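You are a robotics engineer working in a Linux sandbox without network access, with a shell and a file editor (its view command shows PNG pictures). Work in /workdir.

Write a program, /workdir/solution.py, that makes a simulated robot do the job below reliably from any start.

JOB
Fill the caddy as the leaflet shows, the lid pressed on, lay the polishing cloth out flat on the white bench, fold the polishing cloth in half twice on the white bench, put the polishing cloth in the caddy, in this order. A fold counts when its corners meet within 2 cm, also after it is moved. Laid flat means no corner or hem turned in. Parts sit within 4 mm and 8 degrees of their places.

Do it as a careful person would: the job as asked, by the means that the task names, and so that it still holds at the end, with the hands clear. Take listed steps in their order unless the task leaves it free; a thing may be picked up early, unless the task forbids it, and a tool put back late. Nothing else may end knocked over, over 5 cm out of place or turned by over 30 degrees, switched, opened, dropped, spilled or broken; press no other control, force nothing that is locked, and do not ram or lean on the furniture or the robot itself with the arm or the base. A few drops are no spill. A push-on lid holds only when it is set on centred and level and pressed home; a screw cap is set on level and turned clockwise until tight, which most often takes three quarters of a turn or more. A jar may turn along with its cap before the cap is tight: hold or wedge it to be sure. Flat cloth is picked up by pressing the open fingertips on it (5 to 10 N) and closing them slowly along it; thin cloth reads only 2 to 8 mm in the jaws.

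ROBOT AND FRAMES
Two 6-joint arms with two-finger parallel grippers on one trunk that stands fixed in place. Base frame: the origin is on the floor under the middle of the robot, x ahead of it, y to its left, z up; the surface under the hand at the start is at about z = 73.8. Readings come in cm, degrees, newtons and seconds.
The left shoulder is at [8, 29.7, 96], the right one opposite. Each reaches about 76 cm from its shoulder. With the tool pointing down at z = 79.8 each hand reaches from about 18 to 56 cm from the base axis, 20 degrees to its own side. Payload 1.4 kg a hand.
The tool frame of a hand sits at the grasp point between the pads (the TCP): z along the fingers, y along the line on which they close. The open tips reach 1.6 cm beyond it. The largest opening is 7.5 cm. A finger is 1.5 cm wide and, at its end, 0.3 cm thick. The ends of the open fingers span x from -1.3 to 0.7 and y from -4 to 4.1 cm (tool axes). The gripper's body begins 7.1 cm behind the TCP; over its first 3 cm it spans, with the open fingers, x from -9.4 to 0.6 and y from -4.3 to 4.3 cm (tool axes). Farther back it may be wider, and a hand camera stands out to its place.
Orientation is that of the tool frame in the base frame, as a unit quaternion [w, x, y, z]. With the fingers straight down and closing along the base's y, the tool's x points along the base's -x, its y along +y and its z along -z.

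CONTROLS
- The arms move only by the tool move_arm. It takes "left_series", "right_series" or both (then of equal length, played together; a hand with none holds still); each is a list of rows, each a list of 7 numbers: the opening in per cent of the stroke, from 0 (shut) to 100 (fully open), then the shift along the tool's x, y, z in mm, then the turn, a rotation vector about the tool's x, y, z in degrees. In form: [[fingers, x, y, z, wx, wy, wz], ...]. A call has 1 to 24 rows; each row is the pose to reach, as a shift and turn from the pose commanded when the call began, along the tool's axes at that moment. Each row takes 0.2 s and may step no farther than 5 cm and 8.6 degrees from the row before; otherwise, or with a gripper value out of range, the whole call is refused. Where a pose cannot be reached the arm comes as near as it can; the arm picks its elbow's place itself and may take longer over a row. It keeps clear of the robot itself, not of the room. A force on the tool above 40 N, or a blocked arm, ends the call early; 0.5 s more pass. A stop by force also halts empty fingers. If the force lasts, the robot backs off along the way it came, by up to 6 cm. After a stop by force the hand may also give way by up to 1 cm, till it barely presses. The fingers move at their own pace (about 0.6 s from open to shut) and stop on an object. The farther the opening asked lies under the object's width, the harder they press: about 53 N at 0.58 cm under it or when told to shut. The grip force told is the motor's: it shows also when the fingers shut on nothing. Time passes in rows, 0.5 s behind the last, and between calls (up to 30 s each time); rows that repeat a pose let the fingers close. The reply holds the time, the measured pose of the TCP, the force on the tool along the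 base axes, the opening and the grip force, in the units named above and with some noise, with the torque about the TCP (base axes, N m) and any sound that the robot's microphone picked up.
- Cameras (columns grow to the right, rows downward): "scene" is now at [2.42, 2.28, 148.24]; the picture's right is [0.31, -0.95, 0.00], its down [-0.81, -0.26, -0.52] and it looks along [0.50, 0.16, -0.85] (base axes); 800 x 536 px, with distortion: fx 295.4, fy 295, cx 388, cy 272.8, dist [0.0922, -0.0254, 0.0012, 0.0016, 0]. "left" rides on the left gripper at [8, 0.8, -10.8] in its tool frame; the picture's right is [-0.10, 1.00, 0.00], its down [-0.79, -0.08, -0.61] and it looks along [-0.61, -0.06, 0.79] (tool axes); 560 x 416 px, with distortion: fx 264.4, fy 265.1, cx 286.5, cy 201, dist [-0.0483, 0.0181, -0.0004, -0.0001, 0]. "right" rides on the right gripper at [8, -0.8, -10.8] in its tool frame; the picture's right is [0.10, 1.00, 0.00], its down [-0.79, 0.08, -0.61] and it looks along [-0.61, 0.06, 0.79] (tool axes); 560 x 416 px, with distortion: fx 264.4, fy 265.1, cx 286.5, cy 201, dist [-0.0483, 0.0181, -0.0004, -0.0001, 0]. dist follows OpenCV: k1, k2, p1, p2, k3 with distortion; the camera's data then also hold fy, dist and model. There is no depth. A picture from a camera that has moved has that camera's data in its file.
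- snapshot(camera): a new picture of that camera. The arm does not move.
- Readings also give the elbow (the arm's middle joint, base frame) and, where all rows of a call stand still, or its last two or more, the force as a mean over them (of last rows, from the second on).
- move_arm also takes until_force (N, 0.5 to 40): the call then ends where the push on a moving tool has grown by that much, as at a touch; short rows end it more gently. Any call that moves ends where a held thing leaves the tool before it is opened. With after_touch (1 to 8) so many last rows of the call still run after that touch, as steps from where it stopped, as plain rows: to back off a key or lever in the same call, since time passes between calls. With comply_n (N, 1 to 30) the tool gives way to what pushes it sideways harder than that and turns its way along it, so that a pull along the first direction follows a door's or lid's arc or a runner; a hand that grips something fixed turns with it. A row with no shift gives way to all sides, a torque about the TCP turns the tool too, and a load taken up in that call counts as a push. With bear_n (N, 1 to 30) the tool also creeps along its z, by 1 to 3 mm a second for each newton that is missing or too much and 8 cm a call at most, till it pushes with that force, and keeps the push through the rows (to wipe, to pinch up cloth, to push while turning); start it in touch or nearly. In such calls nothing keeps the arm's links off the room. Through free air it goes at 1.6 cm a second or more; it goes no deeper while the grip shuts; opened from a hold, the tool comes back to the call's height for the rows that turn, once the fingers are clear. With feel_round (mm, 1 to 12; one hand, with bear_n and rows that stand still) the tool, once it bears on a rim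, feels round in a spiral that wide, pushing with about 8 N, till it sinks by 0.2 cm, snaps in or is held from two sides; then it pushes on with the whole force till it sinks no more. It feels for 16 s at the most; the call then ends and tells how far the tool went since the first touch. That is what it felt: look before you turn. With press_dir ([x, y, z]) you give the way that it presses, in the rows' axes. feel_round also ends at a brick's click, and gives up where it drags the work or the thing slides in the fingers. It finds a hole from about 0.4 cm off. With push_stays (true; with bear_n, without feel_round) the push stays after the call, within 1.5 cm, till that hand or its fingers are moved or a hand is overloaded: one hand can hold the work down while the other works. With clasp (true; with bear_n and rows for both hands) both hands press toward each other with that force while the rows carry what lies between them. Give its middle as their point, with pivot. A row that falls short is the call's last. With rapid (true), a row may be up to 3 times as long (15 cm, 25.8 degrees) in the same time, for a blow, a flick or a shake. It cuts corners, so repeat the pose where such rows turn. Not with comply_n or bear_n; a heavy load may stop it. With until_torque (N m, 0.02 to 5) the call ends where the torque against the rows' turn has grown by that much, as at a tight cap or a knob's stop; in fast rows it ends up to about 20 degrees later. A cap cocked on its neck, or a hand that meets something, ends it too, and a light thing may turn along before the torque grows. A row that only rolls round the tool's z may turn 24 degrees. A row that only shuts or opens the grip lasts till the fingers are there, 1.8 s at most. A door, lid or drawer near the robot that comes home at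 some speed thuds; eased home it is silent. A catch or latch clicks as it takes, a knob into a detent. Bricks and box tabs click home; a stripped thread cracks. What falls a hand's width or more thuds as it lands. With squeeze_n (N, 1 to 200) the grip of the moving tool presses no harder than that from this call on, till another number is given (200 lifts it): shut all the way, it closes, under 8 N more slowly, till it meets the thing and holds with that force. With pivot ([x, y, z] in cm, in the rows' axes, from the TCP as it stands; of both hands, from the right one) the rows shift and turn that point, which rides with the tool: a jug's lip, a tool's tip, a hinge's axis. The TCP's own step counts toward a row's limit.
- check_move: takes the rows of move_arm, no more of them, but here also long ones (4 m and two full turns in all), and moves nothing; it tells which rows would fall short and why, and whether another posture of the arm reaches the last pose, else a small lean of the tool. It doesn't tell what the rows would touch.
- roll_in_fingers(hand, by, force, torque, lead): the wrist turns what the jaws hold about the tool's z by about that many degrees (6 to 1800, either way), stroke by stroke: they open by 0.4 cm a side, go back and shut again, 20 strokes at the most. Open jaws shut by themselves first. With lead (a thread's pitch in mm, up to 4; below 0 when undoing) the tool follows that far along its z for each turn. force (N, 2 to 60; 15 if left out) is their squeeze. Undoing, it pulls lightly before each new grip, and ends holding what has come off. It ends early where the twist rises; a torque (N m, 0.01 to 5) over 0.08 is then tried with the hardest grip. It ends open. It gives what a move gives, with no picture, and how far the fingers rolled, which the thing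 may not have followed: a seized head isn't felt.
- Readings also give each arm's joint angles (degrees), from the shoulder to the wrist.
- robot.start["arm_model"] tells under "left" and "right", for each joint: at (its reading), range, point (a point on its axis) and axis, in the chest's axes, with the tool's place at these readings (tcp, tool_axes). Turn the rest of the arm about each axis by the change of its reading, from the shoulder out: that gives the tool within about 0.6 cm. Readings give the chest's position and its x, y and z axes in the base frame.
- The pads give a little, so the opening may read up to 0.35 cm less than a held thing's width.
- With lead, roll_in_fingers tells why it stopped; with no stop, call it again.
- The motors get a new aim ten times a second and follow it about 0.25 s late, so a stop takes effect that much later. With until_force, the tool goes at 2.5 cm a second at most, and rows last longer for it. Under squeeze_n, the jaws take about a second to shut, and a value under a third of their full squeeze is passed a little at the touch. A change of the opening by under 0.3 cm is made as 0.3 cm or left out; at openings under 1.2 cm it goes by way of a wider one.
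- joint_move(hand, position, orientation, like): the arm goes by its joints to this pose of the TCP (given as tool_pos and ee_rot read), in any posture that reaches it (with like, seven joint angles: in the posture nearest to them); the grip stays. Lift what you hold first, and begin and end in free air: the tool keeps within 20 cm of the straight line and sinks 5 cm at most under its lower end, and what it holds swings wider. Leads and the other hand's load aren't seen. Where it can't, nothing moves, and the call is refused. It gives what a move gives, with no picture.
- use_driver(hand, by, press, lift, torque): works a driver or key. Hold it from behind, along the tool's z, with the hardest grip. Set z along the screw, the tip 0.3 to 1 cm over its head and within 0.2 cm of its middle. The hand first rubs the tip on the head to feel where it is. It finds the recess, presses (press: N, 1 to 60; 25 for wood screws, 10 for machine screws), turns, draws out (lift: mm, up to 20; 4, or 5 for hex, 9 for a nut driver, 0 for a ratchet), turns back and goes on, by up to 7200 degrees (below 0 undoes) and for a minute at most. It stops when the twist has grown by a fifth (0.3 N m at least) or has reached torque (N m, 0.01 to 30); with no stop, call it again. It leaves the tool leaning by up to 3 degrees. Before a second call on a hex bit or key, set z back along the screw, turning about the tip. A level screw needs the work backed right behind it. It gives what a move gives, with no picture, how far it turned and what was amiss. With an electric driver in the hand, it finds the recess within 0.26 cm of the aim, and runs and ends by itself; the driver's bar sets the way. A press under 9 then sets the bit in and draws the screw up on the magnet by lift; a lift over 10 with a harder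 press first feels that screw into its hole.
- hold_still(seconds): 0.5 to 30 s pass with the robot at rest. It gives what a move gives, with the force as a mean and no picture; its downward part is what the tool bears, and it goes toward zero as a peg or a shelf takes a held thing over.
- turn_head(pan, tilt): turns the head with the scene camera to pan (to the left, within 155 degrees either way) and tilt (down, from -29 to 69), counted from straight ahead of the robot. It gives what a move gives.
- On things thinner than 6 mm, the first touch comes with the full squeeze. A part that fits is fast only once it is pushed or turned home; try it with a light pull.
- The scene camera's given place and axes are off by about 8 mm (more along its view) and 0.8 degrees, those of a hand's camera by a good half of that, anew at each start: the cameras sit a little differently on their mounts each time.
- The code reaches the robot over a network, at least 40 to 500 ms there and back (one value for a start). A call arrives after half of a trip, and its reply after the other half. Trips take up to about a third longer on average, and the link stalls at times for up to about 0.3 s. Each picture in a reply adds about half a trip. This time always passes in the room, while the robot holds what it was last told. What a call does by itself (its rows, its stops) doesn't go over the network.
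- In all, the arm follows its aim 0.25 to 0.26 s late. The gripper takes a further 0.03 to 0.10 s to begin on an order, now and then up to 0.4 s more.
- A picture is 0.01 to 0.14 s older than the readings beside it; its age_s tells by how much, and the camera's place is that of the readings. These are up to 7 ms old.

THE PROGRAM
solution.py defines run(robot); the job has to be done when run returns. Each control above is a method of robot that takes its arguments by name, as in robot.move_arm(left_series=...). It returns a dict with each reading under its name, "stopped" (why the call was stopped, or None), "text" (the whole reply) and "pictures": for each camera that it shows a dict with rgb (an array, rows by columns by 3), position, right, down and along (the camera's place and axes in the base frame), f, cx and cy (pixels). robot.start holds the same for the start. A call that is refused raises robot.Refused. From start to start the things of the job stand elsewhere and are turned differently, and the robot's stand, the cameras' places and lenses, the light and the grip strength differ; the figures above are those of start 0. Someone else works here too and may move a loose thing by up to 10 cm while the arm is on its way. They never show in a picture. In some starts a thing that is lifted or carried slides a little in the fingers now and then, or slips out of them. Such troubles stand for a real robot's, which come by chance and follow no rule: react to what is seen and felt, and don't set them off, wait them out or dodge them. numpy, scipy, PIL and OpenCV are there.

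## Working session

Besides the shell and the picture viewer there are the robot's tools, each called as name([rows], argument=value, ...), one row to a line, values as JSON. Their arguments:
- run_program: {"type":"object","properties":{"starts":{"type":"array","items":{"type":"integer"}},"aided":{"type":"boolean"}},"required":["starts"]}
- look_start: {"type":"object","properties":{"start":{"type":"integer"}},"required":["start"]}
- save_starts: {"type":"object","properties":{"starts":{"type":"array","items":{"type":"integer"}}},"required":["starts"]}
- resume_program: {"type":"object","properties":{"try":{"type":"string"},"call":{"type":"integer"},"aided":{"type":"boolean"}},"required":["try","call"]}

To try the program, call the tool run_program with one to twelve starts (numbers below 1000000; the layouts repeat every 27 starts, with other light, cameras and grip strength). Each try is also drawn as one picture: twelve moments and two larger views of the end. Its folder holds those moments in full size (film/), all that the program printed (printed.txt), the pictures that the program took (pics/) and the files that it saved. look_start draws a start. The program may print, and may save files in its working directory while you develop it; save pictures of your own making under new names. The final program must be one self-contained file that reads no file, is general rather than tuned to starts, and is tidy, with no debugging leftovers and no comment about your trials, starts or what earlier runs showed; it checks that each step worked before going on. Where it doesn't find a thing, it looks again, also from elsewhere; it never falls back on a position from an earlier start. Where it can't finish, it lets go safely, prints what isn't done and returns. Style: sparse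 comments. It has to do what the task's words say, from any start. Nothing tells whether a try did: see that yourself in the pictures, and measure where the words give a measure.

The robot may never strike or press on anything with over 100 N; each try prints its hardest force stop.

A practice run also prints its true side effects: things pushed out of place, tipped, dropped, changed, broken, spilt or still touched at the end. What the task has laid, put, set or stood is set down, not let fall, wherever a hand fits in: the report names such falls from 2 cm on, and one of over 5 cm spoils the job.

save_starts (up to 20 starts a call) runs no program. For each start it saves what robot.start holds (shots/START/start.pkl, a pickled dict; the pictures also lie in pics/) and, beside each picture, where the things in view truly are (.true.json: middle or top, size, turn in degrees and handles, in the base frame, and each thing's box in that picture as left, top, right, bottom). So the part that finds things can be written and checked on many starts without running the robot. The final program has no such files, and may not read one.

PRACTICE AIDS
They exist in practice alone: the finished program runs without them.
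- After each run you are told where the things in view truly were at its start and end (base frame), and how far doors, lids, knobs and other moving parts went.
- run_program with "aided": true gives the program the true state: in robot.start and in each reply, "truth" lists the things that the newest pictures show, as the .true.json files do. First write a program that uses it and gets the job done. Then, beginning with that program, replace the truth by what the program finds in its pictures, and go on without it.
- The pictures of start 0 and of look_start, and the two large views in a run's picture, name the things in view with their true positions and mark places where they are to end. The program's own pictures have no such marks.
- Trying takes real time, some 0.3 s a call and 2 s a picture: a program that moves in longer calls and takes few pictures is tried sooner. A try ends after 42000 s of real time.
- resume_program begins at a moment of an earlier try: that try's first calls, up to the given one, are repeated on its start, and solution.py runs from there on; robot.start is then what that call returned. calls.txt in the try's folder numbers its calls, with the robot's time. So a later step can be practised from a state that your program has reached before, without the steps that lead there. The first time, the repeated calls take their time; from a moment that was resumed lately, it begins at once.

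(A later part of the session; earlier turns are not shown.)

```bash
cd /workdir/dev && cat cloth.py
```

```text
# ---------------------------------------------------------------- laying out and folding

HANG = {1: 46.0, 2: 37.0}
FOLDED = CLOTH_SIDE / 2
Grip = namedtuple("Grip", "aside short low layers width bite force half lift thick", defaults=[None] * 6)
TIP = Grip(aside=1.0, short=1.5, low=1.4, layers=0, bite=2.9, force=5, half=1.1, lift=0.6, thick=9)
SINGLE = Grip(aside=3.3, short=1.0, low=1.9, layers=1, bite=3.0, force=6.5, half=1.4, lift=0.5, thick=0.55)
DOUBLE = Grip(aside=6.2, short=1.6, low=2.2, layers=2, width=FOLDED, bite=3.3, force=7, half=1.7, lift=0.7, thick=0.7)
CREASE = Grip(aside=FOLDED / 2, short=1.8, low=2.8, layers=4, width=FOLDED)
RELAID = 8.0
ARC = ((16, 8, 0), (10.5, 7.7, 0), (5.5, 5, 0.6), (1.8, 1.7, 1), (0, 0, 1))


def towed(corner, aside, goals, length):
    """Where a held edge's corner passes as the cloth is drawn to these points and swings in behind."""
    corners = []
    for goal in goals:
        start = corner.at(aside, 0)
        for point in np.linspace(start, goal, 3 * int(norm(goal - start) / 6 + 1) + 1)[1:]:
            R = rot_z(heading(corner.at(aside, 0.7 * length) - point) - heading(corner.inward))
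            corner = Corner(point - R @ corner.along * aside, R @ corner.along, R @ corner.inward)
            corners.append(corner)
    return corners[2::3]


def inward_turn(corners):
    """On which side of two held corners the cloth lay, seen from behind the hands: ahead (0) or behind (180)."""
    return 0 if left_of(corners["left"].along) @ corners["left"].inward > 0 else 180


class Folder(Pincher):
    def __init__(self, robot):
        super().__init__(robot)
        self.stance, self.released, self.sides, self.stale = {}, [], [], 0

    # Seeing

    def see_cloth(self):
        """The cloth's outline on the bench, from the head."""
        zone = self.bench @ pose(p=[-12, 0, 0.1])
        self.park(watch=plane_grid(zone @ pose(p=[0, 16, 0]), (22, 30), 4).reshape(-1, 3))
        pan, tilt = self.state["head pan, tilt"]
        for turn in (0, 15, -15):
            if turn:
                self.read(self.robot.turn_head(pan=pan + turn, tilt=tilt))
            view = self.look()
            for name in ("caddy", "stand"):
                if name not in self.world.on or self.observe(view, name, 0.6) < 0.35:
                    self.track(view, name)
            bare = ~view.hull(apply(inv(view.T) @ self.world.place("caddy"), SHAPES["caddy"].corners), 2)
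            outline = Outline(view, zone, (27, 49), bare)
            if outline.area > 30:
                self.heap, self.site = heap_points(view, self.bench, bare), self.find_site()
                dbg("cloth", self, outline, self.sides)
                return outline
        raise Trouble("the cloth wasn't found")

    def close_look(self, hand, point):
        view = self.look(hand)
        for name in ("caddy", "stand"):
            if name in self.world.on and self.in_sight(view, name) > 0.7:
                self.observe(view, name, 0.65)
        outline = Outline(view, pose(self.bench[:3, :3], self.grounded(point) + UP * 0.15), (20, 20), ~self.cover(view, "bench"))
        dbg("close", self, view, outline)
        return outline

    def grounded(self, point):
        return np.r_[point[:2], self.world.level]

    def crowding(self, points):
        """How badly cloth at these points would lie."""
        inside = apply(inv(self.bench), points)[:, 0].min() + BENCH_HALF[0]
        return (max(0, 4.5 - self.distance(points + UP, ["cloth"]).min()) / 1.5) ** 2 + max(0, 2.5 - inside) ** 2

    def find_site(self):
        """Where to lay the cloth so that each hand reaches two corners; x is the way from the robot."""
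        def cost(T):
            total = self.crowding(apply(T, square)) + (heading(T[:3, 0]) / 70) ** 2
            for hand in HANDS:
                corners = apply(T, np.array([[-1, SIDE[hand], 0], [1, SIDE[hand], 0]]) * 13.5)
                far = norm((corners - arm_root(hand)) * LEVEL)
                wall = BENCH_HALF[1] - apply(inv(self.bench), corners)[:, 1]
                total += (np.maximum([(far - 50) / 9, (far - 66) / 1.5, (28 - far) / 4, (16 - wall) / 5], 0) ** 2).sum()
            return total

        square = plane_grid(pose(), [CLOTH_SIDE / 2] * 2, CLOTH_SIDE / 10).reshape(-1, 3)
        spots = plane_grid(pose(p=[-13, 19, 0]), (6, 12), 1.5).reshape(-1, 3)
        return min((self.bench @ pose(rot_z(turn), spot) for spot in spots for turn in range(-30, 111, 10)), key=cost)

    # Laying out

    def take(self, stances, find, inward, grip):
        """Pinches the cloth where a close look shows it to be. Gives the stances used."""
        hands, used, deeper = list(stances), {}, 0.0
        for hand in hands:
            self.hover(hand, stances[hand], grip.bite + MARGIN)
        for _ in range(3):
            for hand in hands:
                used[hand] = find(hand, self.close_look(hand, stances[hand][:3]))
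                if used[hand] is None:
                    raise Slip("the cloth wasn't where it had been seen")
            self.pinch({hand: moved(used[hand], inward * deeper) for hand in hands}, inward, grip)
            if not all(map(self.has_cloth, hands)):
                grip = grip._replace(force=grip.force + 2, half=0.7 * grip.half, lift=0.5 * grip.lift)
                deeper += 0.6
            hands = [hand for hand in hands if not self.has_cloth(hand) or self.gap(hand) > grip.thick]
            for hand in hands:
                self.carry({hand: [moved(used[hand], UP * 0.8)]}, 1.0)
                self.jaws(hand, grip.bite + MARGIN)
                self.carry({hand: [drawn_back(used[hand])]})
            for hand in HANDS:
                self.sync(hand)
            if not hands:
                return used
        raise Slip("the cloth wasn't gripped")

    def take_tip(self, hand, stance, tip):
        def find(_, outline):
            point = outline.tip(tip.point, tip.inward)
            if point is not None:
                return moved(stance, (point - tip.point) * LEVEL)
            return stance if outline.share(stance[:3] + BALL)[1] > 0.3 else None

        stance = banked(stance, 4 * left_of(toward(stance[3])) @ tip.inward)
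        self.take({hand: stance}, find, tip.inward, TIP)

    def take_hem(self, ways, corners, grip):
        def find(hand, outline):
            found = outline.corner(corners[hand], grip.width)
            dbg("corner", self, outline, corners[hand], found)
            return found and gone_along(ways[hand][0], corners[hand], found)

        return self.take({hand: way[0] for hand, way in ways.items()}, find, next(iter(corners.values())).inward, grip)

    def tip_stances(self, tips):
        """For pinching tips of the cloth. Two hands close across the line between them."""
        between, stances = np.mean([tip.point for tip in tips.values()], 0), {}
        for hand, tip in tips.items():
            along = unit(between - tip.point) if len(tips) == 2 else tip.inward
            bite = tip.inward * 0.8 + along * 0.9 if tip.square > 0.3 and len(tips) == 2 else tip.inward * 1.7
            stances[hand] = stance_at(self.grounded(tip.point + bite), heading(along))
        return stances

    def hem_stance(self, corner, grip=SINGLE):
        """For pinching across a hem; banked, so that the outer finger gets under it."""
        point = self.grounded(corner.at(grip.aside, (grip.bite - MARGIN) / 2))
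        bank = np.degrees(LAYER * grip.layers / (grip.bite + MARGIN)) if grip.layers > 1 else 4
        return stance_at(point, heading(corner.along), bank=bank * left_of(corner.along) @ corner.inward)

    def lift_ways(self, starts, middle):
        """Ways from these stances up to over the site, and down again there."""
        between = np.mean([start[:3] for start in starts.values()], 0)
        turn = wrap(heading(self.site[:3, 1]) - heading(starts["left"][:3] - between)) if len(starts) == 2 else 0.0
        stages = ((between, 0, 0), (0.5 * (between + middle), 20, 0.3),
                  (self.site[:3, 3], HANG[len(starts)], 1), (self.site[:3, 3], 1, 1))
        return {hand: [stance_at(self.grounded(at) + UP * height + rot_z(share * turn) @ (start[:3] - between), start[3] + share * turn)
                       for at, height, share in stages] for hand, start in starts.items()}

    def hem_ways(self, outline, corners):
        """For lifting the cloth by a hem, clear of any corner that is turned in."""
        starts = {hand: self.hem_stance(corner, SINGLE._replace(aside=max(SINGLE.aside, 1.4 * outline.lack(corner) + 2.2)))
                  for hand, corner in corners.items()}
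        return self.choose(self.lift_ways(starts, outline.points.mean(0)), 24, flip=0.5)

    def best_hold(self, outline, luck):
        """What to lift the cloth by: best of all a straight, smooth hem, else tips."""
        tips = [tip for tip in outline.vertices() if apply(inv(self.bench), tip.point + tip.inward * 1.9)[0] > 0.5 - BENCH_HALF[0]]
        worth, middle = {}, outline.points.mean(0)
        for tip in tips:
            before = [square for point, square in self.released if norm((point - tip.point) * LEVEL) < 7]
            tip.square = max([tip.square] + [0.6 * square for square in before])
            worth[tip] = min(tip.square, 0.6) - (0.3 + 0.4 * self.stale) * bool(before) + luck()
        holds = [(worth[tip] - 0.6, {hand: tip}) for tip in tips for hand in HANDS]
        for a, b in itertools.permutations(tips, 2):
            span, bulge = norm(a.point - b.point) / CLOTH_SIDE, outline.bulge(a, b)
            hem = min(span, 1) * (0.5 + min(max(a.square, b.square), 0.6)) / (1 + (bulge / 1.5) ** 2)
            if span > 0.4:
                holds.append((worth[a] + worth[b] + (hem if span < 1.07 else -1.0), {"left": a, "right": b}))
        hems = outline.hems() if outline.area > 0.7 * CLOTH_SIDE ** 2 else []
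        for a, b in hems:
            lacks = outline.lack(a), outline.lack(b)
            if 0.92 < norm(a.point - b.point) / CLOTH_SIDE < 1.07 and outline.stray(a, b) < 1.0 and max(lacks) < 3.6:
                value = 4.2 - outline.ruffle(a, b) / min(outline.ruffle(*ends) for ends in hems) - 0.12 * sum(lacks) + luck()
                holds += [(value, dict(zip(HANDS, ends))) for ends in ((a, b), (b, a))]
        best = (-np.inf, None, None)
        for value, hold in sorted(holds, key=lambda entry: -entry[0]):
            if value > best[0]:
                if isinstance(hold.get("left"), Corner):
                    cost, ways = self.hem_ways(outline, hold)
                else:
                    cost, ways = self.choose(self.lift_ways(self.tip_stances(hold), middle), 80, flip=0.5)
                dbg("hold", self, value, cost, hold)
                if value - 0.25 * cost > best[0]:
                    best = (value - 0.25 * cost, hold, ways)
        if best[1] is None:
            raise Trouble("no hand reaches the cloth")
        return best[1:]

    def span(self):
        return norm(self.stance["left"][:3] - self.stance["right"][:3])

    def stretch(self):
        """Moves the hands apart till the cloth holds them back."""
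        def spans():
            return self.span(), norm(self.tips("left") - self.tips("right"))

        def widen(by):
            self.carry({hand: [moved(self.stance[hand], self.site[:3, 1] * SIDE[hand] * by / 2)] for hand in HANDS})

        asked, got = spans()
        while asked - got < 1.7 and got < 41 and all(map(self.has_cloth, HANDS)):
            widen(1.6)
            asked, got = spans()
        dbg("stretch", self, asked, got)
        widen(got + 0.7 - asked)

    def plan_trail(self, turns, runs, half, grip, ending):
        """The best way to lower the hanging cloth while drawing it along, so that it trails out flat.

        Gives the ways, which go on as the ending says, and the corner that will lie behind each hand."""
        hands = [hand for hand in HANDS if self.has_cloth(hand)]
        across, trials = self.site[:3, 1], []
        drop = HANG[len(hands)] - 10
        for turn, aside, run, drag in itertools.product(turns, (0, 3, -3, 6, -6), runs, (12, 8, 4)):
            way = rot_z(turn) @ self.site[:3, 0]
            middle = self.site[:3, 3] + way * run + across * aside
            strip = plane_grid(pose(rot_z(heading(way)), middle), half, 1)
            cost = self.crowding(strip.reshape(-1, 3)) + max(0, 2 - self.distance(strip[0] - way * drag + UP, ["cloth"]).min())
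            cost += (aside / 4) ** 2 + (3 * run / np.ptp(runs)) ** 2 - 2 * abs(way @ across) - drag / 2
            trials.append((cost, way, middle - way * half[0], drag))
        best = (np.inf,)
        for cost, way, hem, drag in sorted(trials, key=lambda trial: trial[0]):
            if cost + 3 < best[0]:
                ways, corners = {}, {}
                for hand in hands:
                    out = across * SIDE[hand] * (len(hands) - 1)
                    corners[hand] = Corner(hem + out * half[1], -out, way)
                    azimuth, tilt = self.stance[hand][3:5]
                    azimuth += wrap(heading(way) + 90 - azimuth, 180)
                    ways[hand] = [stance_at(corners[hand].at(grip.aside, x, drop + z), azimuth, tilt) for x, z in ((-drag, 2), (4, -2.7))]
                    ways[hand] += ending(corners[hand], azimuth)
                strain, ways = self.choose(ways, 24 if grip.layers else 80, pinching=False)
                best = min(best, (cost + strain, ways, corners), key=lambda plan: plan[0])
        if np.isinf(best[0]):
            raise Slip("there is no way to lay the cloth")
        dbg("lay", self, *best[:2])
        return best[1:]

    def settle(self, ways):
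        """Goes to the start of the ways and lets the hanging cloth swing out."""
        self.carry({hand: way[:1] for hand, way in ways.items()}, 1.2, free=True)
        self.read(self.robot.hold_still(seconds=2.5))

    def onto(self, corner, grip, azimuth, course):
        """The way on which a held hem comes down onto a corner, with the fingers pointing ever more toward the cloth."""
        azimuth += wrap(heading(corner.inward) + 90 - azimuth, 180)
        bank = BANK * np.sign(left_of(toward(azimuth)) @ corner.inward * grip.layers)
        return [stance_at(corner.at(grip.aside, grip.short + back, grip.low + z), azimuth, bank=bank * share) for back, z, share in course]

    def lay(self, hands, turns, grip):
        def ending(corner, azimuth):
            return self.onto(Corner(corner.at(0, length), corner.along, -corner.inward), grip, azimuth, ((6, 3.5, 0.7), (0, 0, 1)))

        length = HANG[len(hands)] - 7
        width = self.span() + 2 * grip.aside if len(hands) == 2 else 12.0
        ways, corners = self.plan_trail(turns, range(-6, 9, 3), (length / 2, width / 2), grip, ending)
        self.settle(ways)
        self.carry({hand: way[1:] for hand, way in ways.items()})
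        self.let_go(hands, corners[hands[0]].inward)
        return {hand: way[-1, :3] for hand, way in ways.items()}

    def spread(self, outline, luck, turn_over):
< truncated lines 275-307 >
...gonal) + 90)
        cost, ways = min((self.choose({hand: [start]}, 28, flip=0.5) for hand in HANDS), key=lambda plan: plan[0])
        dbg("lay", self, cost, ways)
        if not ways:
            return None
        (hand, (start,)), = ways.items()
        start[5] = -3 * np.sign(left_of(toward(start[3])) @ corner.diagonal)
        self.make_way(ways)
        self.hover(hand, start, 0.5)
        for stroked in (False, True):
            outline = self.close_look(hand, corner.point)
            found = outline.corner(corner)
            dbg("corner", self, outline, corner, found); dbg("lack", self, found and float(outline.lack(found)))
            if not found:
                return None
            if stroked or outline.lack(found) < 0.9:
                return outline.lack(found) < 1.35
            start[:3] = self.grounded(found.point + found.diagonal * np.clip(2 * outline.lack(found) + 1.5, 4.5, STROKE))
            self.skim(hand, start, np.sign(start[5]) * left_of(toward(start[3])))
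            self.jaws(hand, 0.5)

    def corners_open(self, outline):
        seen = [(self.smooth(corner), outline.lack(corner) < 1.2) for corner, _ in outline.hems()]
        return all(afar if close is None else close for close, afar in seen)

    # Folding

    def first_ways(self, ends, mates):
        """For both hands to turn a hem over onto its mates, or without those to lift it. Gives (cost, ways, corners, mates)."""
        corners = dict(zip(HANDS, sorted(ends, key=lambda end: -end.point @ self.site[:3, 1])))
        starts = {hand: self.hem_stance(corner) for hand, corner in corners.items()}
        ways = self.lift_ways(starts, ends[0].at(FOLDED, FOLDED))
        mates = mates and {hand: min(mates, key=lambda mate: norm(mate.point - corners[hand].point)) for hand in HANDS}
        for hand, start in starts.items():
            onward = self.onto(mates[hand], SINGLE, start[3], ARC) if mates else ways[hand][1:]
            ways[hand] = [start, moved(start, ends[0].inward * 8 + UP * 8)] + onward
        cost, ways = self.choose(ways, 16, flip=0.5)
        return cost + RELAID * (not mates), ways, corners, mates

    def plan_first(self, hems):
        best = (np.inf,)
        for ends, mates in zip(hems, hems[2:] + hems[:2]):
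            ahead = ends[0].inward @ self.site[:3, 0]
            for onto in (mates, None):
                if abs(ahead) > 0.55 and (onto or (best[0] > RELAID and ahead > 0)):
                    best = min(best, self.first_ways(ends, onto), key=lambda plan: plan[0])
        return best

    def plan_second(self, hems, side):
        """For one hand to tow an end of the doubled cloth to where it can turn it over onto the other end."""
        trials = []
        for hem, other in zip(hems, hems[2:] + hems[:2]):
            corner, mate = (max(ends, key=lambda end: end.point @ side) for ends in (hem, other))
            start = self.hem_stance(corner, DOUBLE)
            tows = [(0, 0), *itertools.product((7, 14, 21), (0, 35, -35, 70, -70))]
            for far, swing in tows if abs(corner.inward @ side) < 0.7 else []:
                passed = towed(corner, DOUBLE.aside, [corner.at(DOUBLE.aside, 0) - rot_z(swing) @ corner.inward * far], CLOTH_SIDE)
                end, R = passed[-1], rot_z(heading(passed[-1].inward) - heading(corner.inward))
                onto = Corner(end.point + R @ (mate.point - corner.point), R @ mate.along, R @ mate.inward)
                way = [start, moved(start, corner.inward * 8 + UP * 8)]
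                for between in passed if far else []:
                    way += self.onto(between, DOUBLE, start[3], [(1, 2, 0.5), (6, 6, 0.2)][:1 + (between is end)])
                way += self.onto(onto, DOUBLE, start[3], ARC)
                cost = self.crowding(np.array([end.at(a, b) for a in range(0, 16, 3) for b in range(6, 31, 3)])) + far / 20 + (swing / 60) ** 2
                trials += [(cost + min(self.strain(hand, self.nearest_roll(hand, way), True)[0], 30), cost, hand, way, corner, onto)
                           for hand in HANDS]
        best = (np.inf,)
        for count, (_, cost, hand, way, corner, onto) in enumerate(sorted(trials, key=lambda trial: trial[0])[:20]):
            if cost + count < best[0]:
                strain, ways = self.choose({hand: way}, 12, flip=0.5)
                best = min(best, (cost + strain, ways, {hand: corner}, {hand: onto}), key=lambda plan: plan[0])
        return best

    def take_layers(self, ways, corners, grip):
        """Lifts a hem and sees that no layer stays behind."""
        starts = self.take_hem(ways, corners, grip)
        for hand, way in ways.items():
            corners[hand] = Corner(corners[hand].point + (starts[hand] - way[0])[:3], corners[hand].along, corners[hand].inward)
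            way[:, :3] += (starts[hand] - way[0])[:3]
        self.carry({hand: way[1:2] for hand, way in ways.items()}, 1.5, free=True)
        dbg("down", self, corners)
        for hand, corner in corners.items():
            behind = np.array([corner.at(a, b) for a in range(9) for b in (0.5, 1.5, 2.5)])
            if not self.has_cloth(hand) or (grip.width and self.close_look(hand, corner.point).share(behind)[1] > 0.2):
                self.carry({hand: [moved(start, UP * 1.5)] for hand, start in starts.items()}, 1.5)
                self.let_go(list(ways), -corner.inward)
                raise Slip("a layer of the cloth stayed behind")

    def close_fold(self, ways, mates, grip):
        """Lays the held hem on the corners that it is to meet, as the hands see them."""
        span = len(ways) == 2 and self.span()
        for stage in (slice(1, -3), slice(-3, -2), slice(-2, None)):
            for hand, way in ways.items() if stage.start < 0 else []:
                outline = self.close_look(hand, mates[hand].point)
                found = outline.corner(mates[hand], grip.width) or mates[hand]
                dbg("corner", self, outline, mates[hand], found)
                way[:] = [gone_along(stance, mates[hand], found) for stance in way]
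                way[:, :3] += (found.at(grip.aside, grip.short) - way[-1, :3]) * LEVEL
                mates[hand] = found
            parts = {hand: way[stage].copy() for hand, way in ways.items()}
            if span:
                between = parts["left"][:, :3] - parts["right"][:, :3]
                for hand, part in parts.items():
                    part[:, :3] += SIDE[hand] * (unit(between) * span - between) / 2
            self.carry(parts, 1.2 if stage.start < 0 else 1.5, free=True)
        self.carry({hand: [self.stance[hand]] for hand in ways}, free=True)
        dbg("down", self, mates)
        self.let_go(list(ways), -next(iter(mates.values())).inward)
        dbg("down", self, None)

    def fold(self, outline, sides):
        """Turns a hem over onto its mates. If they are out of reach, lifts the cloth, trails half of it out and comes back."""
        def ending(corner, azimuth):
            return self.onto(corner, grip, azimuth, ((19, 8, 0),) + ARC)

        grip = DOUBLE if sides else SINGLE
        cost, *plan = self.plan_second(outline.hems(), sides[0]) if sides else self.plan_first(outline.hems())
        dbg("lay", self, cost, plan and plan[0])
        if np.isinf(cost):
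            raise Blocked("the cloth lies badly for folding")
        ways, corners, mates = plan
        self.make_way(ways)
        self.take_layers(ways, corners, grip)
        if not mates:
            self.carry({hand: way[2:4] for hand, way in ways.items()})
            self.uncurl(HANDS, self.site[:3, 0])
            half = (8, self.span() / 2 + grip.aside)
            ways, mates = self.plan_trail([inward_turn(corners)], range(-9, 12, 3), half, grip, ending)
            self.settle(ways)
        self.close_fold(ways, mates, grip)
        sides.append(-next(iter(mates.values())).inward)

    # Stowing

    def in_tray(self, corner):
        """Where a corner of the crease ends when the cloth is towed in over the nearer side of the tray."""
        caddy = self.world.place("caddy")
        middle = apply(caddy, TRAY_MIDDLE)
        inward = caddy[:3, 0] * np.sign((corner.point - middle) @ caddy[:3, 0])
        along = left_of(inward) * np.sign(left_of(corner.inward) @ corner.along)
        return Corner(middle - (along + inward) * FOLDED / 2, along, inward)

    def stow_ways(self, corner):
        """For towing the folded cloth by its crease; if it hung free, its layers would part. Gives (cost, ways)."""
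        place, azimuth = self.in_tray(corner), heading(corner.along)
        goals = [place.at(CREASE.aside, back) for back in (24, 0)]
        swing = wrap(heading(corner.at(CREASE.aside, FOLDED) - goals[0]) - heading(corner.inward))
        if abs(swing) > 45 or corner.inward @ place.inward < 0.3:
            return np.inf, None
        way = [stance_at(self.grounded(corner.at(CREASE.aside, 2.9)) + UP * 1.2, azimuth, bank=SCOOP * left_of(corner.along) @ corner.inward)]
        for between in [corner] + towed(corner, CREASE.aside, goals, FOLDED / 2)[:-1]:
            way += self.onto(between, CREASE, azimuth, [(0, 2.4, 1)])
        way += self.onto(place, CREASE, azimuth, [(2, 1.7, 1), (0, 0, 0.9)])
        cost, ways = min((self.choose({hand: way}, 12, flip=0.5) for hand in HANDS), key=lambda plan: plan[0])
        return cost + (swing / 30) ** 2, ways

    def plan_shove(self, outline, side):
        """How to push and turn the folded cloth to where it can be towed from. Gives (cost, hand, way, turn)."""
        corner, trials = outline.hem(-side)[0], []
        start, place = self.grounded(outline.quad().mean(0)), self.in_tray(corner)
        square = plane_grid(pose(), [FOLDED / 2] * 2, FOLDED / 4).reshape(-1, 3)
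        for spot, hand, extra in itertools.product(plane_grid(pose(p=start), (12, 12), 4).reshape(-1, 3), HANDS, (0, 20, -20)):
            turn = wrap(heading(spot - place.at(CREASE.aside, 24)) + extra - heading(corner.inward))
            ahead = heading((start + spot) / 2 - arm_root(hand))
            way = np.linspace(stance_at(start, ahead - turn / 2), stance_at(spot, ahead + turn / 2), 5)
            if not any(self.reach(hand, stance)[1] for stance in way[[0, -1]]):
                along, inward = np.array([corner.along, corner.inward]) @ rot_z(turn).T
                crease = Corner(spot - (along + inward) * FOLDED / 2, along, inward)
                cost = self.crowding(spot + 1.2 * square) + norm(spot - start) / 15 + 3 * (1 - inward @ place.inward)
                tight = self.crowding(spot + square - inward * 8)
                trials.append((cost + min(tight, 3) + abs(extra) / 50, cost, hand, way, turn, crease))
        best = (np.inf,)
        for count, (_, cost, hand, way, turn, crease) in enumerate(sorted(trials, key=lambda trial: trial[0])[:40]):
            if cost + count / 2 < best[0] and self.strain(hand, way, True)[0] < 3:
                best = min(best, (cost + self.stow_ways(crease)[0], hand, way, turn), key=lambda plan: plan[0])
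        return best

    def shove(self, hand, way):
        self.make_way({hand: way})
        self.hover(hand, way[0], STROKE)
        self.touch(hand, way[0], 4)
        self.bear({hand: [(stance, STROKE) for stance in np.linspace(way[0], way[-1], 36)]}, 4)
        self.stance[hand] = way[-1]
        self.carry({hand: [drawn_back(way[-1])]})

    def stow(self, outline, sides):
        """Tows the folded cloth over the rim into the tray, or turns it for that. Gives whether it is in."""
        corner = outline.hem(-sides[1])[0]
        cost, ways = self.stow_ways(corner)
        dbg("lay", self, cost, ways)
        if cost > 8:
            better, *shove = self.plan_shove(outline, sides[1])
            dbg("lay", self, better, shove and {shove[0]: shove[1]})
            if better + 4 < cost:
                self.shove(*shove[:2])
                sides[:] = [rot_z(shove[2]) @ side for side in sides]
                return False
        if not ways:
            raise Blocked("the folded cloth can't be brought to the caddy")
        (hand, way), = ways.items()
        place = self.in_tray(corner)
        self.make_way(ways)
        self.hover(hand, moved(way[0], UP - corner.inward * 3), MOUTH)
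        found = self.close_look(hand, corner.point).corner(corner, FOLDED)
        if not found:
            raise Slip("the cloth wasn't where it had been seen")
        way[:2] = [gone_along(stance, corner, found) for stance in way[:2]]
        self.scoop(hand, way[0], found.inward)
        for part in (way[1:2], way[2:-6], way[-6:-4], way[-4:]):
            self.carry({hand: [gone_along(stance, place, self.in_tray(corner)) for stance in part]}, 1.2, free=True)
            if not self.has_cloth(hand):
                raise Slip("the folded cloth isn't held")
            self.close_look(hand, place.point)
            dbg("tow", self, hand)
        self.let_go([hand], -place.inward)
        dbg("tow", self, hand)
        return True

    def put_down(self):
        """After a mishap: lowers what the hands hold of the cloth onto the bench."""
        hands = [hand for hand in HANDS if self.has_cloth(hand)]
        if hands:
            self.carry({hand: [np.r_[self.grounded(self.stance[hand]) + UP * 1.5, self.stance[hand][3:]]] for hand in hands})
            self.let_go(hands, np.zeros(3))

    def lay_flat(self, outline, anew):
        """Lifts and lays the cloth till it lies flat with no corner or hem turned in. Gives its outline."""
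        area, dice = 0.0, np.random.default_rng(0)
        for lays in range(20):
            square = outline.flaw([]) < 1 + 0.03 * lays and (lays or not anew)
            if square:
                flat = self.corners_open(outline)
                outline = self.see_cloth()
                if flat:
                    return outline
            self.stale, area = (self.stale + 1) * (abs(outline.area - area) < 40), outline.area
            try:
                self.spread(outline, lambda: dice.normal(0, 0.03 + 0.06 * self.stale), square)
            except Slip as slip:
                dbg("slip", self, slip)
                self.put_down()
            outline = self.see_cloth()
        raise Trouble("the cloth doesn't lie flat")

    def pack_cloth(self):
        """Takes the cloth on, step by step, from whatever state it is seen in."""
        sides, astray = self.sides, False
        for _ in range(20):
            outline = self.see_cloth()
            while sides and (astray or outline.flaw(sides) > 1):
                sides.pop()
            try:
                if len(sides) < 2:
                    self.fold(outline if sides else self.lay_flat(outline, astray), sides)
                elif self.stow(outline, sides):
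                    return
                astray = False
            except Slip as slip:
                dbg("slip", self, slip)
                astray = isinstance(slip, Blocked)
                self.put_down()
        raise Trouble("the cloth isn't folded")
```

```bash
cd /workdir/dev && sed -n 274,308p cloth.py && cat hands.py
```

```text
    def spread(self, outline, luck, turn_over):
        """Lifts the cloth by one or two tips and lays it down again, more open than before."""
        hold, ways = self.best_hold(outline, luck)
        by_hem = isinstance(hold.get("left"), Corner)
        squares = {hand: 0.6 if by_hem else tip.square for hand, tip in hold.items()}
        self.released = [(tip.point, 0.0) for tip in hold.values()]
        if by_hem:
            self.take_hem(ways, hold, SINGLE)
        for hand in [] if by_hem else sorted(hold, key=lambda hand: -squares[hand]):
            self.take_tip(hand, ways[hand][0], hold[hand])
        self.carry({hand: way[1:3] for hand, way in ways.items()})
        if len(hold) == 2:
            self.stretch()
        hands = [hand for hand in hold if self.has_cloth(hand)]
        if not hands:
            raise Slip("the cloth has slipped")
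        self.park([hand for hand in hold if hand not in hands])
        if len(hands) == 2 and by_hem:
            ends = self.lay(hands, [inward_turn(hold) + 180 * (not turn_over)], SINGLE)
        else:
            ends = self.lay(hands, range(0, 360, 180 if len(hands) == 2 else 30), TIP)
        self.released = [(ends[hand], squares[hand]) for hand in hands]

    def skim(self, hand, stance, outward):
        """Opens the jaws on the cloth: one finger pins it, while the other skims outward over it."""
        self.touch(hand, stance, 6)
        self.play({hand: [(self.pushing(hand, self.reach(hand, moved(self.stance[hand], outward * 0.6 * gap))[0], -UP * 6), gap)
                          for gap in np.linspace(self.grip[hand], STROKE, 12)[1:]]})
        self.stance[hand] = moved(stance, outward * 0.6 * STROKE)
        self.carry({hand: [moved(self.stance[hand], UP * 4), drawn_back(stance)]})

    def smooth(self, corner):
        """Looks closely at a corner and strokes it open if need be. Gives whether it lies open."""
        start = stance_at(self.grounded(corner.point + corner.diagonal * 5), heading(corner.diagonal) + 90)
        cost, ways = min((self.choose({hand: [start]}, 28, flip=0.5) for hand in HANDS), key=lambda plan: plan[0])


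# ---------------------------------------------------------------- pinching and carrying cloth

PINCH_TILTS = (0, 12, -12, 24, 35, -24, 46, -35)
LEAST_GAP = 0.07
LAYER = 0.1
MARGIN = 1.1
BANK = 50
UNCURL = 80
SCOOP = 57
MOUTH = 4.5
FARTHEST = 80


def lowest_tip(R):
    """From the TCP to where the shut fingers would touch the bench."""
    tips = FINGER_OUTLINE[2:5] * [1, 0, 1] @ R.T
    weight = np.exp((tips[:, 2].min() - tips[:, 2]) / 0.25)
    return np.r_[(weight @ tips / weight.sum())[:2], tips[:, 2].min()]


def stance_at(point, azimuth, tilt=0.0, bank=0.0):
    return np.r_[point, azimuth, tilt, bank]


def moved(stance, shift):
    return np.r_[stance[:3] + shift, stance[3:]]


def banked(stance, bank):
    return np.r_[stance[:5], bank]


def gone_along(stance, corner, found):
    """The stance, gone along with a corner to where that was found."""
    offset = stance[:3] - corner.point
    point = found.at(offset @ corner.along, offset @ corner.inward)
    return np.r_[point[:2], stance[2], stance[3] + wrap(heading(found.inward) - heading(corner.inward)), stance[4:]]


def drawn_back(stance):
    """From where the hand's camera has the spot in view."""
    return moved(stance, (UP - toward(stance[3]) * np.tan(np.radians(max(stance[4], 0)))) * 5.5)


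def withdrawn(stance, outward):
    return moved(stance, outward * 3.8 + UP * 2.0) * [1, 1, 1, 1, 1, 0.7]


class Pincher(Packer):
    """Works with stances: the fingertips' place, then the tool's azimuth, tilt and bank."""

    def reach(self, hand, stance):
        """Joint readings for a stance, and how far the fingers have to lean outward to get there."""
        ahead = heading(stance[:3] - arm_root(hand))
        axes = rot_z(np.clip(stance[3] - ahead, -118, 118)) @ rot_x(stance[5]) @ tool_axes(0, stance[4])

        def leaning(lean):
            R = rot_z(ahead) @ rot_y(-lean) @ axes
            T = pose(R, stance[:3] - lowest_tip(R))
            q = self.solve(hand, T, False)
            slack = np.minimum(q - JOINT_MIN - [0, 0, 12, 0, 0, 0], JOINT_MAX - q)[1:5].min()
            return q, 0.0 if slack > 2.5 else 0.01 + norm((self.world.tool(hand, q) - T)[:3, 3])

        misses = {}
        for lean in range(0, 100, 8):
            q, misses[lean] = leaning(lean)
            if not misses[lean]:
                for less in (4, 2, 1) if lean else ():
                    nearer, miss = leaning(lean - less)
                    q, lean = (q, lean) if miss else (nearer, lean - less)
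                return q, lean
        lean = min(misses, key=misses.get)
        return leaning(lean)[0], lean if misses[lean] < 0.1 else np.inf

    def tips(self, hand):
        tool = self.tool(hand)
        return tool[:3, 3] + lowest_tip(tool[:3, :3])

    def strain(self, hand, way, pinching):
        """How awkward it is for one arm to pass through these stances, and its joint readings on the way."""
        qs, cost, inward = [], 0.0, np.sign(way[-1, 5]) * left_of(toward(way[-1, 3]))
        for stance in [*way, withdrawn(way[-1], -inward)]:
            q, lean = self.reach(hand, stance)
            low = stance[2] < self.world.level + 2.5
            twisted = max(abs(stance[3] - heading(stance[:3] - arm_root(hand))), abs(q[5]) + 2, 100) - 100
            if np.isinf(lean) or (low and twisted > 17) or (pinching and not qs and lean > 3):
                return np.inf, None
            qs.append(q)
            cost += (lean / (35 if low else 200)) ** 2 + (twisted / (25 if low else 60)) ** 2
        if way[-1, 5]:
            fingers = fk(hand, qs[-2])[:3, 2]
            cost += 8 * max(0, 1 - np.degrees(np.arctan2(fingers @ inward, -fingers[2])) / BANK) ** 1.5
        room = self.room(hand, qs, 1.5 if way[-1, 5] else 4.0, skip=[OTHER[hand], "cloth"]).min()
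        return cost + 6 * max(0, 1 - room) if room > 0.2 else np.inf, qs

    def nearest_roll(self, hand, way):
        """The way, with the hand turned half round if that eases the wrist."""
        way = np.array(way)
        roll = np.mean([stance[3] - heading(stance[:3] - arm_root(hand)) for stance in way[[0, -1]]])
        turns = round(roll / 180)
        return (way - [0, 0, 0, 180 * turns, 0, 0]) * [1, 1, 1, 1, 1, (-1) ** turns]

    def choose(self, ways, leeway, pinching=True, flip=0.0):
        """Turns each hand within the leeway, and tilts it, so that its way can be gone. Gives (cost, ways)."""
        found = {}
        for hand, way in ways.items():
            way, found[hand] = np.array(way), []
            if norm((way[:, :3] - arm_root(hand)) * LEVEL).max() > FARTHEST:
                return np.inf, None
            roll = way[0, 3] - heading(way[0, :3] - arm_root(hand))
            trials = [(2 * (off / leeway) ** 2 + ((tilt - way[0, 4]) / 45) ** 2 + flip * turn / 180, off, turn, tilt, bank)
                      for off in np.linspace(-leeway, leeway, 9 if leeway > 30 else 5) for turn in (0, 180)[:1 + pinching]
                      for tilt in PINCH_TILTS for bank in (BANK, 40, 30, 15)[:4 if way[-1, 5] else 1]]
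            for cost, off, turn, tilt, bank in sorted(trials, key=lambda trial: trial[0] - trial[-1] / 10):
                azimuths = way[:, 3] + (wrap(roll + off + turn) - roll if pinching else off)
                banks = np.r_[way[0, 5], np.clip(way[1:, 5], -bank, bank)] * (-1 if turn else 1)
                trial = np.c_[way[:, :3], azimuths, [tilt] * len(way), banks]
                strain, qs = self.strain(hand, trial, pinching)
                if strain < np.inf:
                    found[hand].append((cost + strain, {hand: trial}, [arm_balls(hand, q) for q in qs]))
                if len(found[hand]) >= 16 * len(ways):
                    break
            if not found[hand]:
                return np.inf, None
        if len(ways) == 1:
            return min(found[hand], key=lambda option: option[0])[:2]
        best = (np.inf, None)
        for a, b in sorted(itertools.product(*found.values()), key=lambda pair: pair[0][0] + pair[1][0]):
            if a[0] + b[0] < best[0]:
                between = min(map(apart, a[2], b[2]))
                cost = a[0] + b[0] + 0.4 * max(0, 4 - between) ** 2
                if between > 1.8 and cost < best[0]:
                    best = (cost, {**a[1], **b[1]})
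        return best

    def carry(self, ways, step=2.0, free=False):
        """Takes the hands together through their stances."""
        rows = {hand: [] for hand in ways}
        for goals in zip(*ways.values()):
            changes = np.array([goal - self.stance[hand] for hand, goal in zip(ways, goals)])
            count = int(max(norm(changes[:, :3]).max() / step, np.abs(changes[:, 3:]).max() / 6)) + 1
            for hand, goal in zip(ways, goals):
                between = np.linspace(self.stance[hand], goal, count + 1)[1:]
                rows[hand] += [(self.reach(hand, stance)[0], self.grip[hand]) for stance in between]
                self.stance[hand] = goal
        for _ in range(3):
            why = self.follow(rows, free)
            if not why or "left the tool" not in why:
                break
            done = np.argmin(sum(norm(np.array([q for q, _ in rows[hand]]) - self.q[hand]) for hand in ways))
            rows = {hand: series[done:] for hand, series in rows.items()}
        return why

    def hover(self, hand, stance, opening):
        self.stance[hand] = drawn_back(stance)
        if self.travel(hand, self.reach(hand, self.stance[hand])[0], opening):
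            raise Slip(f"the {hand} hand didn't get to the cloth")

    def touch(self, hand, stance, force):
        """Sets the fingertips down and presses on."""
        self.carry({hand: [moved(stance, UP * 3), moved(stance, UP * 1.4)]}, 1.2, free=True)
        dbg("touch", self, hand, self.tips(hand) - self.stance[hand][:3])
        if norm((self.tips(hand) - stance[:3]) * LEVEL) > 0.2:
            self.carry({hand: [moved(stance, UP * 1.1)]}, free=True)
        self.carry({hand: [stance]}, 0.5)
        for _ in range(3):
            q = self.reach(hand, stance)[0]
            self.play({hand: [(self.pushing(hand, q, -UP * force), self.grip[hand])] * 2})
            sunk = stance[2] - self.tips(hand)[2]
            if sunk < 0.2:
                break
            stance = moved(stance, -UP * sunk)
        dbg("touch", self, hand, self.tips(hand) - self.stance[hand][:3])

    def bear(self, rows, force, **options):
        """Presses on through each hand's rows of (stance, opening)."""
        return self.play({hand: [(self.pushing(hand, self.reach(hand, stance)[0], -UP * force), gap) for stance, gap in series]
                          for hand, series in rows.items()}, **options)

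    def level_jaws(self, stances, force):
        """Rocks the open jaws to feel at which bank both fingertips bear."""
        heights = []
        for rock in (-5, 5):
            self.bear({hand: [(banked(stance, stance[5] + rock), self.grip[hand])] for hand, stance in stances.items()}, force)
            heights.append({hand: self.tips(hand)[2] for hand in stances})
        dbg("level", self, {hand: 50 * (heights[0][hand] - heights[1][hand]) / self.grip[hand] for hand in stances})
        return {hand: banked(stance, stance[5] + np.clip(50 * (heights[0][hand] - heights[1][hand]) / self.grip[hand], -4, 4))
                for hand, stance in stances.items()}

    def pinch(self, stances, inward, grip):
        """The outer finger pushes the cloth's edge up, while the inner one pins any layers; then the jaws shut in the air."""
        def closing(stance, gap):
            rise = np.degrees(LAYER * grip.layers * (1 / gap - 1 / opening)) * left_of(toward(stance[3])) @ inward
            return banked(moved(stance, inward * (opening - gap) / 2), stance[5] + rise) if grip.layers > 1 else stance

        opening = grip.bite + MARGIN
        for hand, stance in stances.items():
            self.touch(hand, stance, grip.force)
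        if grip.layers > 1:
            stances = self.level_jaws(stances, grip.force)
        for gap in np.linspace(opening, grip.half, 5)[1:]:
            for _ in range(3):
                if not self.bear({hand: [(closing(stance, gap), gap)] * 2 for hand, stance in stances.items()}, grip.force, squeeze_n=8):
                    break
        dbg("half", self, stances)
        stances = {hand: closing(stance, grip.half) for hand, stance in stances.items()}
        self.stance.update(stances)
        self.carry({hand: [moved(stance, (UP + inward * 0.75) * grip.lift)] for hand, stance in stances.items()}, 1.0)
        self.play({hand: [(self.order[hand], 0.0)] * 2 for hand in stances})
        self.carry({hand: [moved(stance, UP * 2 + inward * 1.5)] for hand, stance in stances.items()}, 1.0)
        dbg("pinch", self, stances)

    def scoop(self, hand, stance, inward):
        """Slides the lower finger under a rounded crease and shuts the jaws on its faces."""
        def opened(gap, down):
            slope = np.radians(abs(stance[5]))
            return moved(stance, (inward * np.cos(slope) + UP * np.sin(slope)) * gap / 2 - (UP + inward) * down)

        outside = moved(opened(MOUTH, 0.9), -inward * 3.5)
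        self.touch(hand, outside, 3)
        self.bear({hand: [(between, MOUTH) for between in np.linspace(outside, opened(MOUTH, 0.9), 10)]}, 2)
        for gap, down in ((3, 0.8), (2, 0.6), (1, 0.3), (0, 0)):
            self.follow({hand: [(self.reach(hand, opened(gap, down))[0], gap)] * 2}, False, squeeze_n=8)
        self.jaws(hand, 0.0)
        self.stance[hand] = stance

    def uncurl(self, hands, inward):
        """Lets the hanging cloth's weight undo the bend that the pinch has put in its hem."""
        self.carry({hand: [banked(self.stance[hand], UNCURL * np.sign(left_of(toward(self.stance[hand][3])) @ inward)), self.stance[hand]]
                    for hand in hands})

    def has_cloth(self, hand):
        return self.grip[hand] == 0 and self.gap(hand) > LEAST_GAP

    def let_go(self, hands, outward):
        """Opens the jaws wide and draws them off the cloth's edge."""
        self.play({hand: [(self.order[hand], 4.0)] * 2 for hand in hands})
        ends = {hand: withdrawn(self.stance[hand], outward) for hand in hands}
        self.carry({hand: [end, np.r_[moved(end, UP * 5 - outward * 2)[:5], 0]] for hand, end in ends.items()}, 1.0)

    def make_way(self, ways):
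        for hand, way in ways.items() if len(ways) == 1 else []:
            self.park([OTHER[hand]], passing=[self.reach(hand, stance)[0] for stance in way])
```

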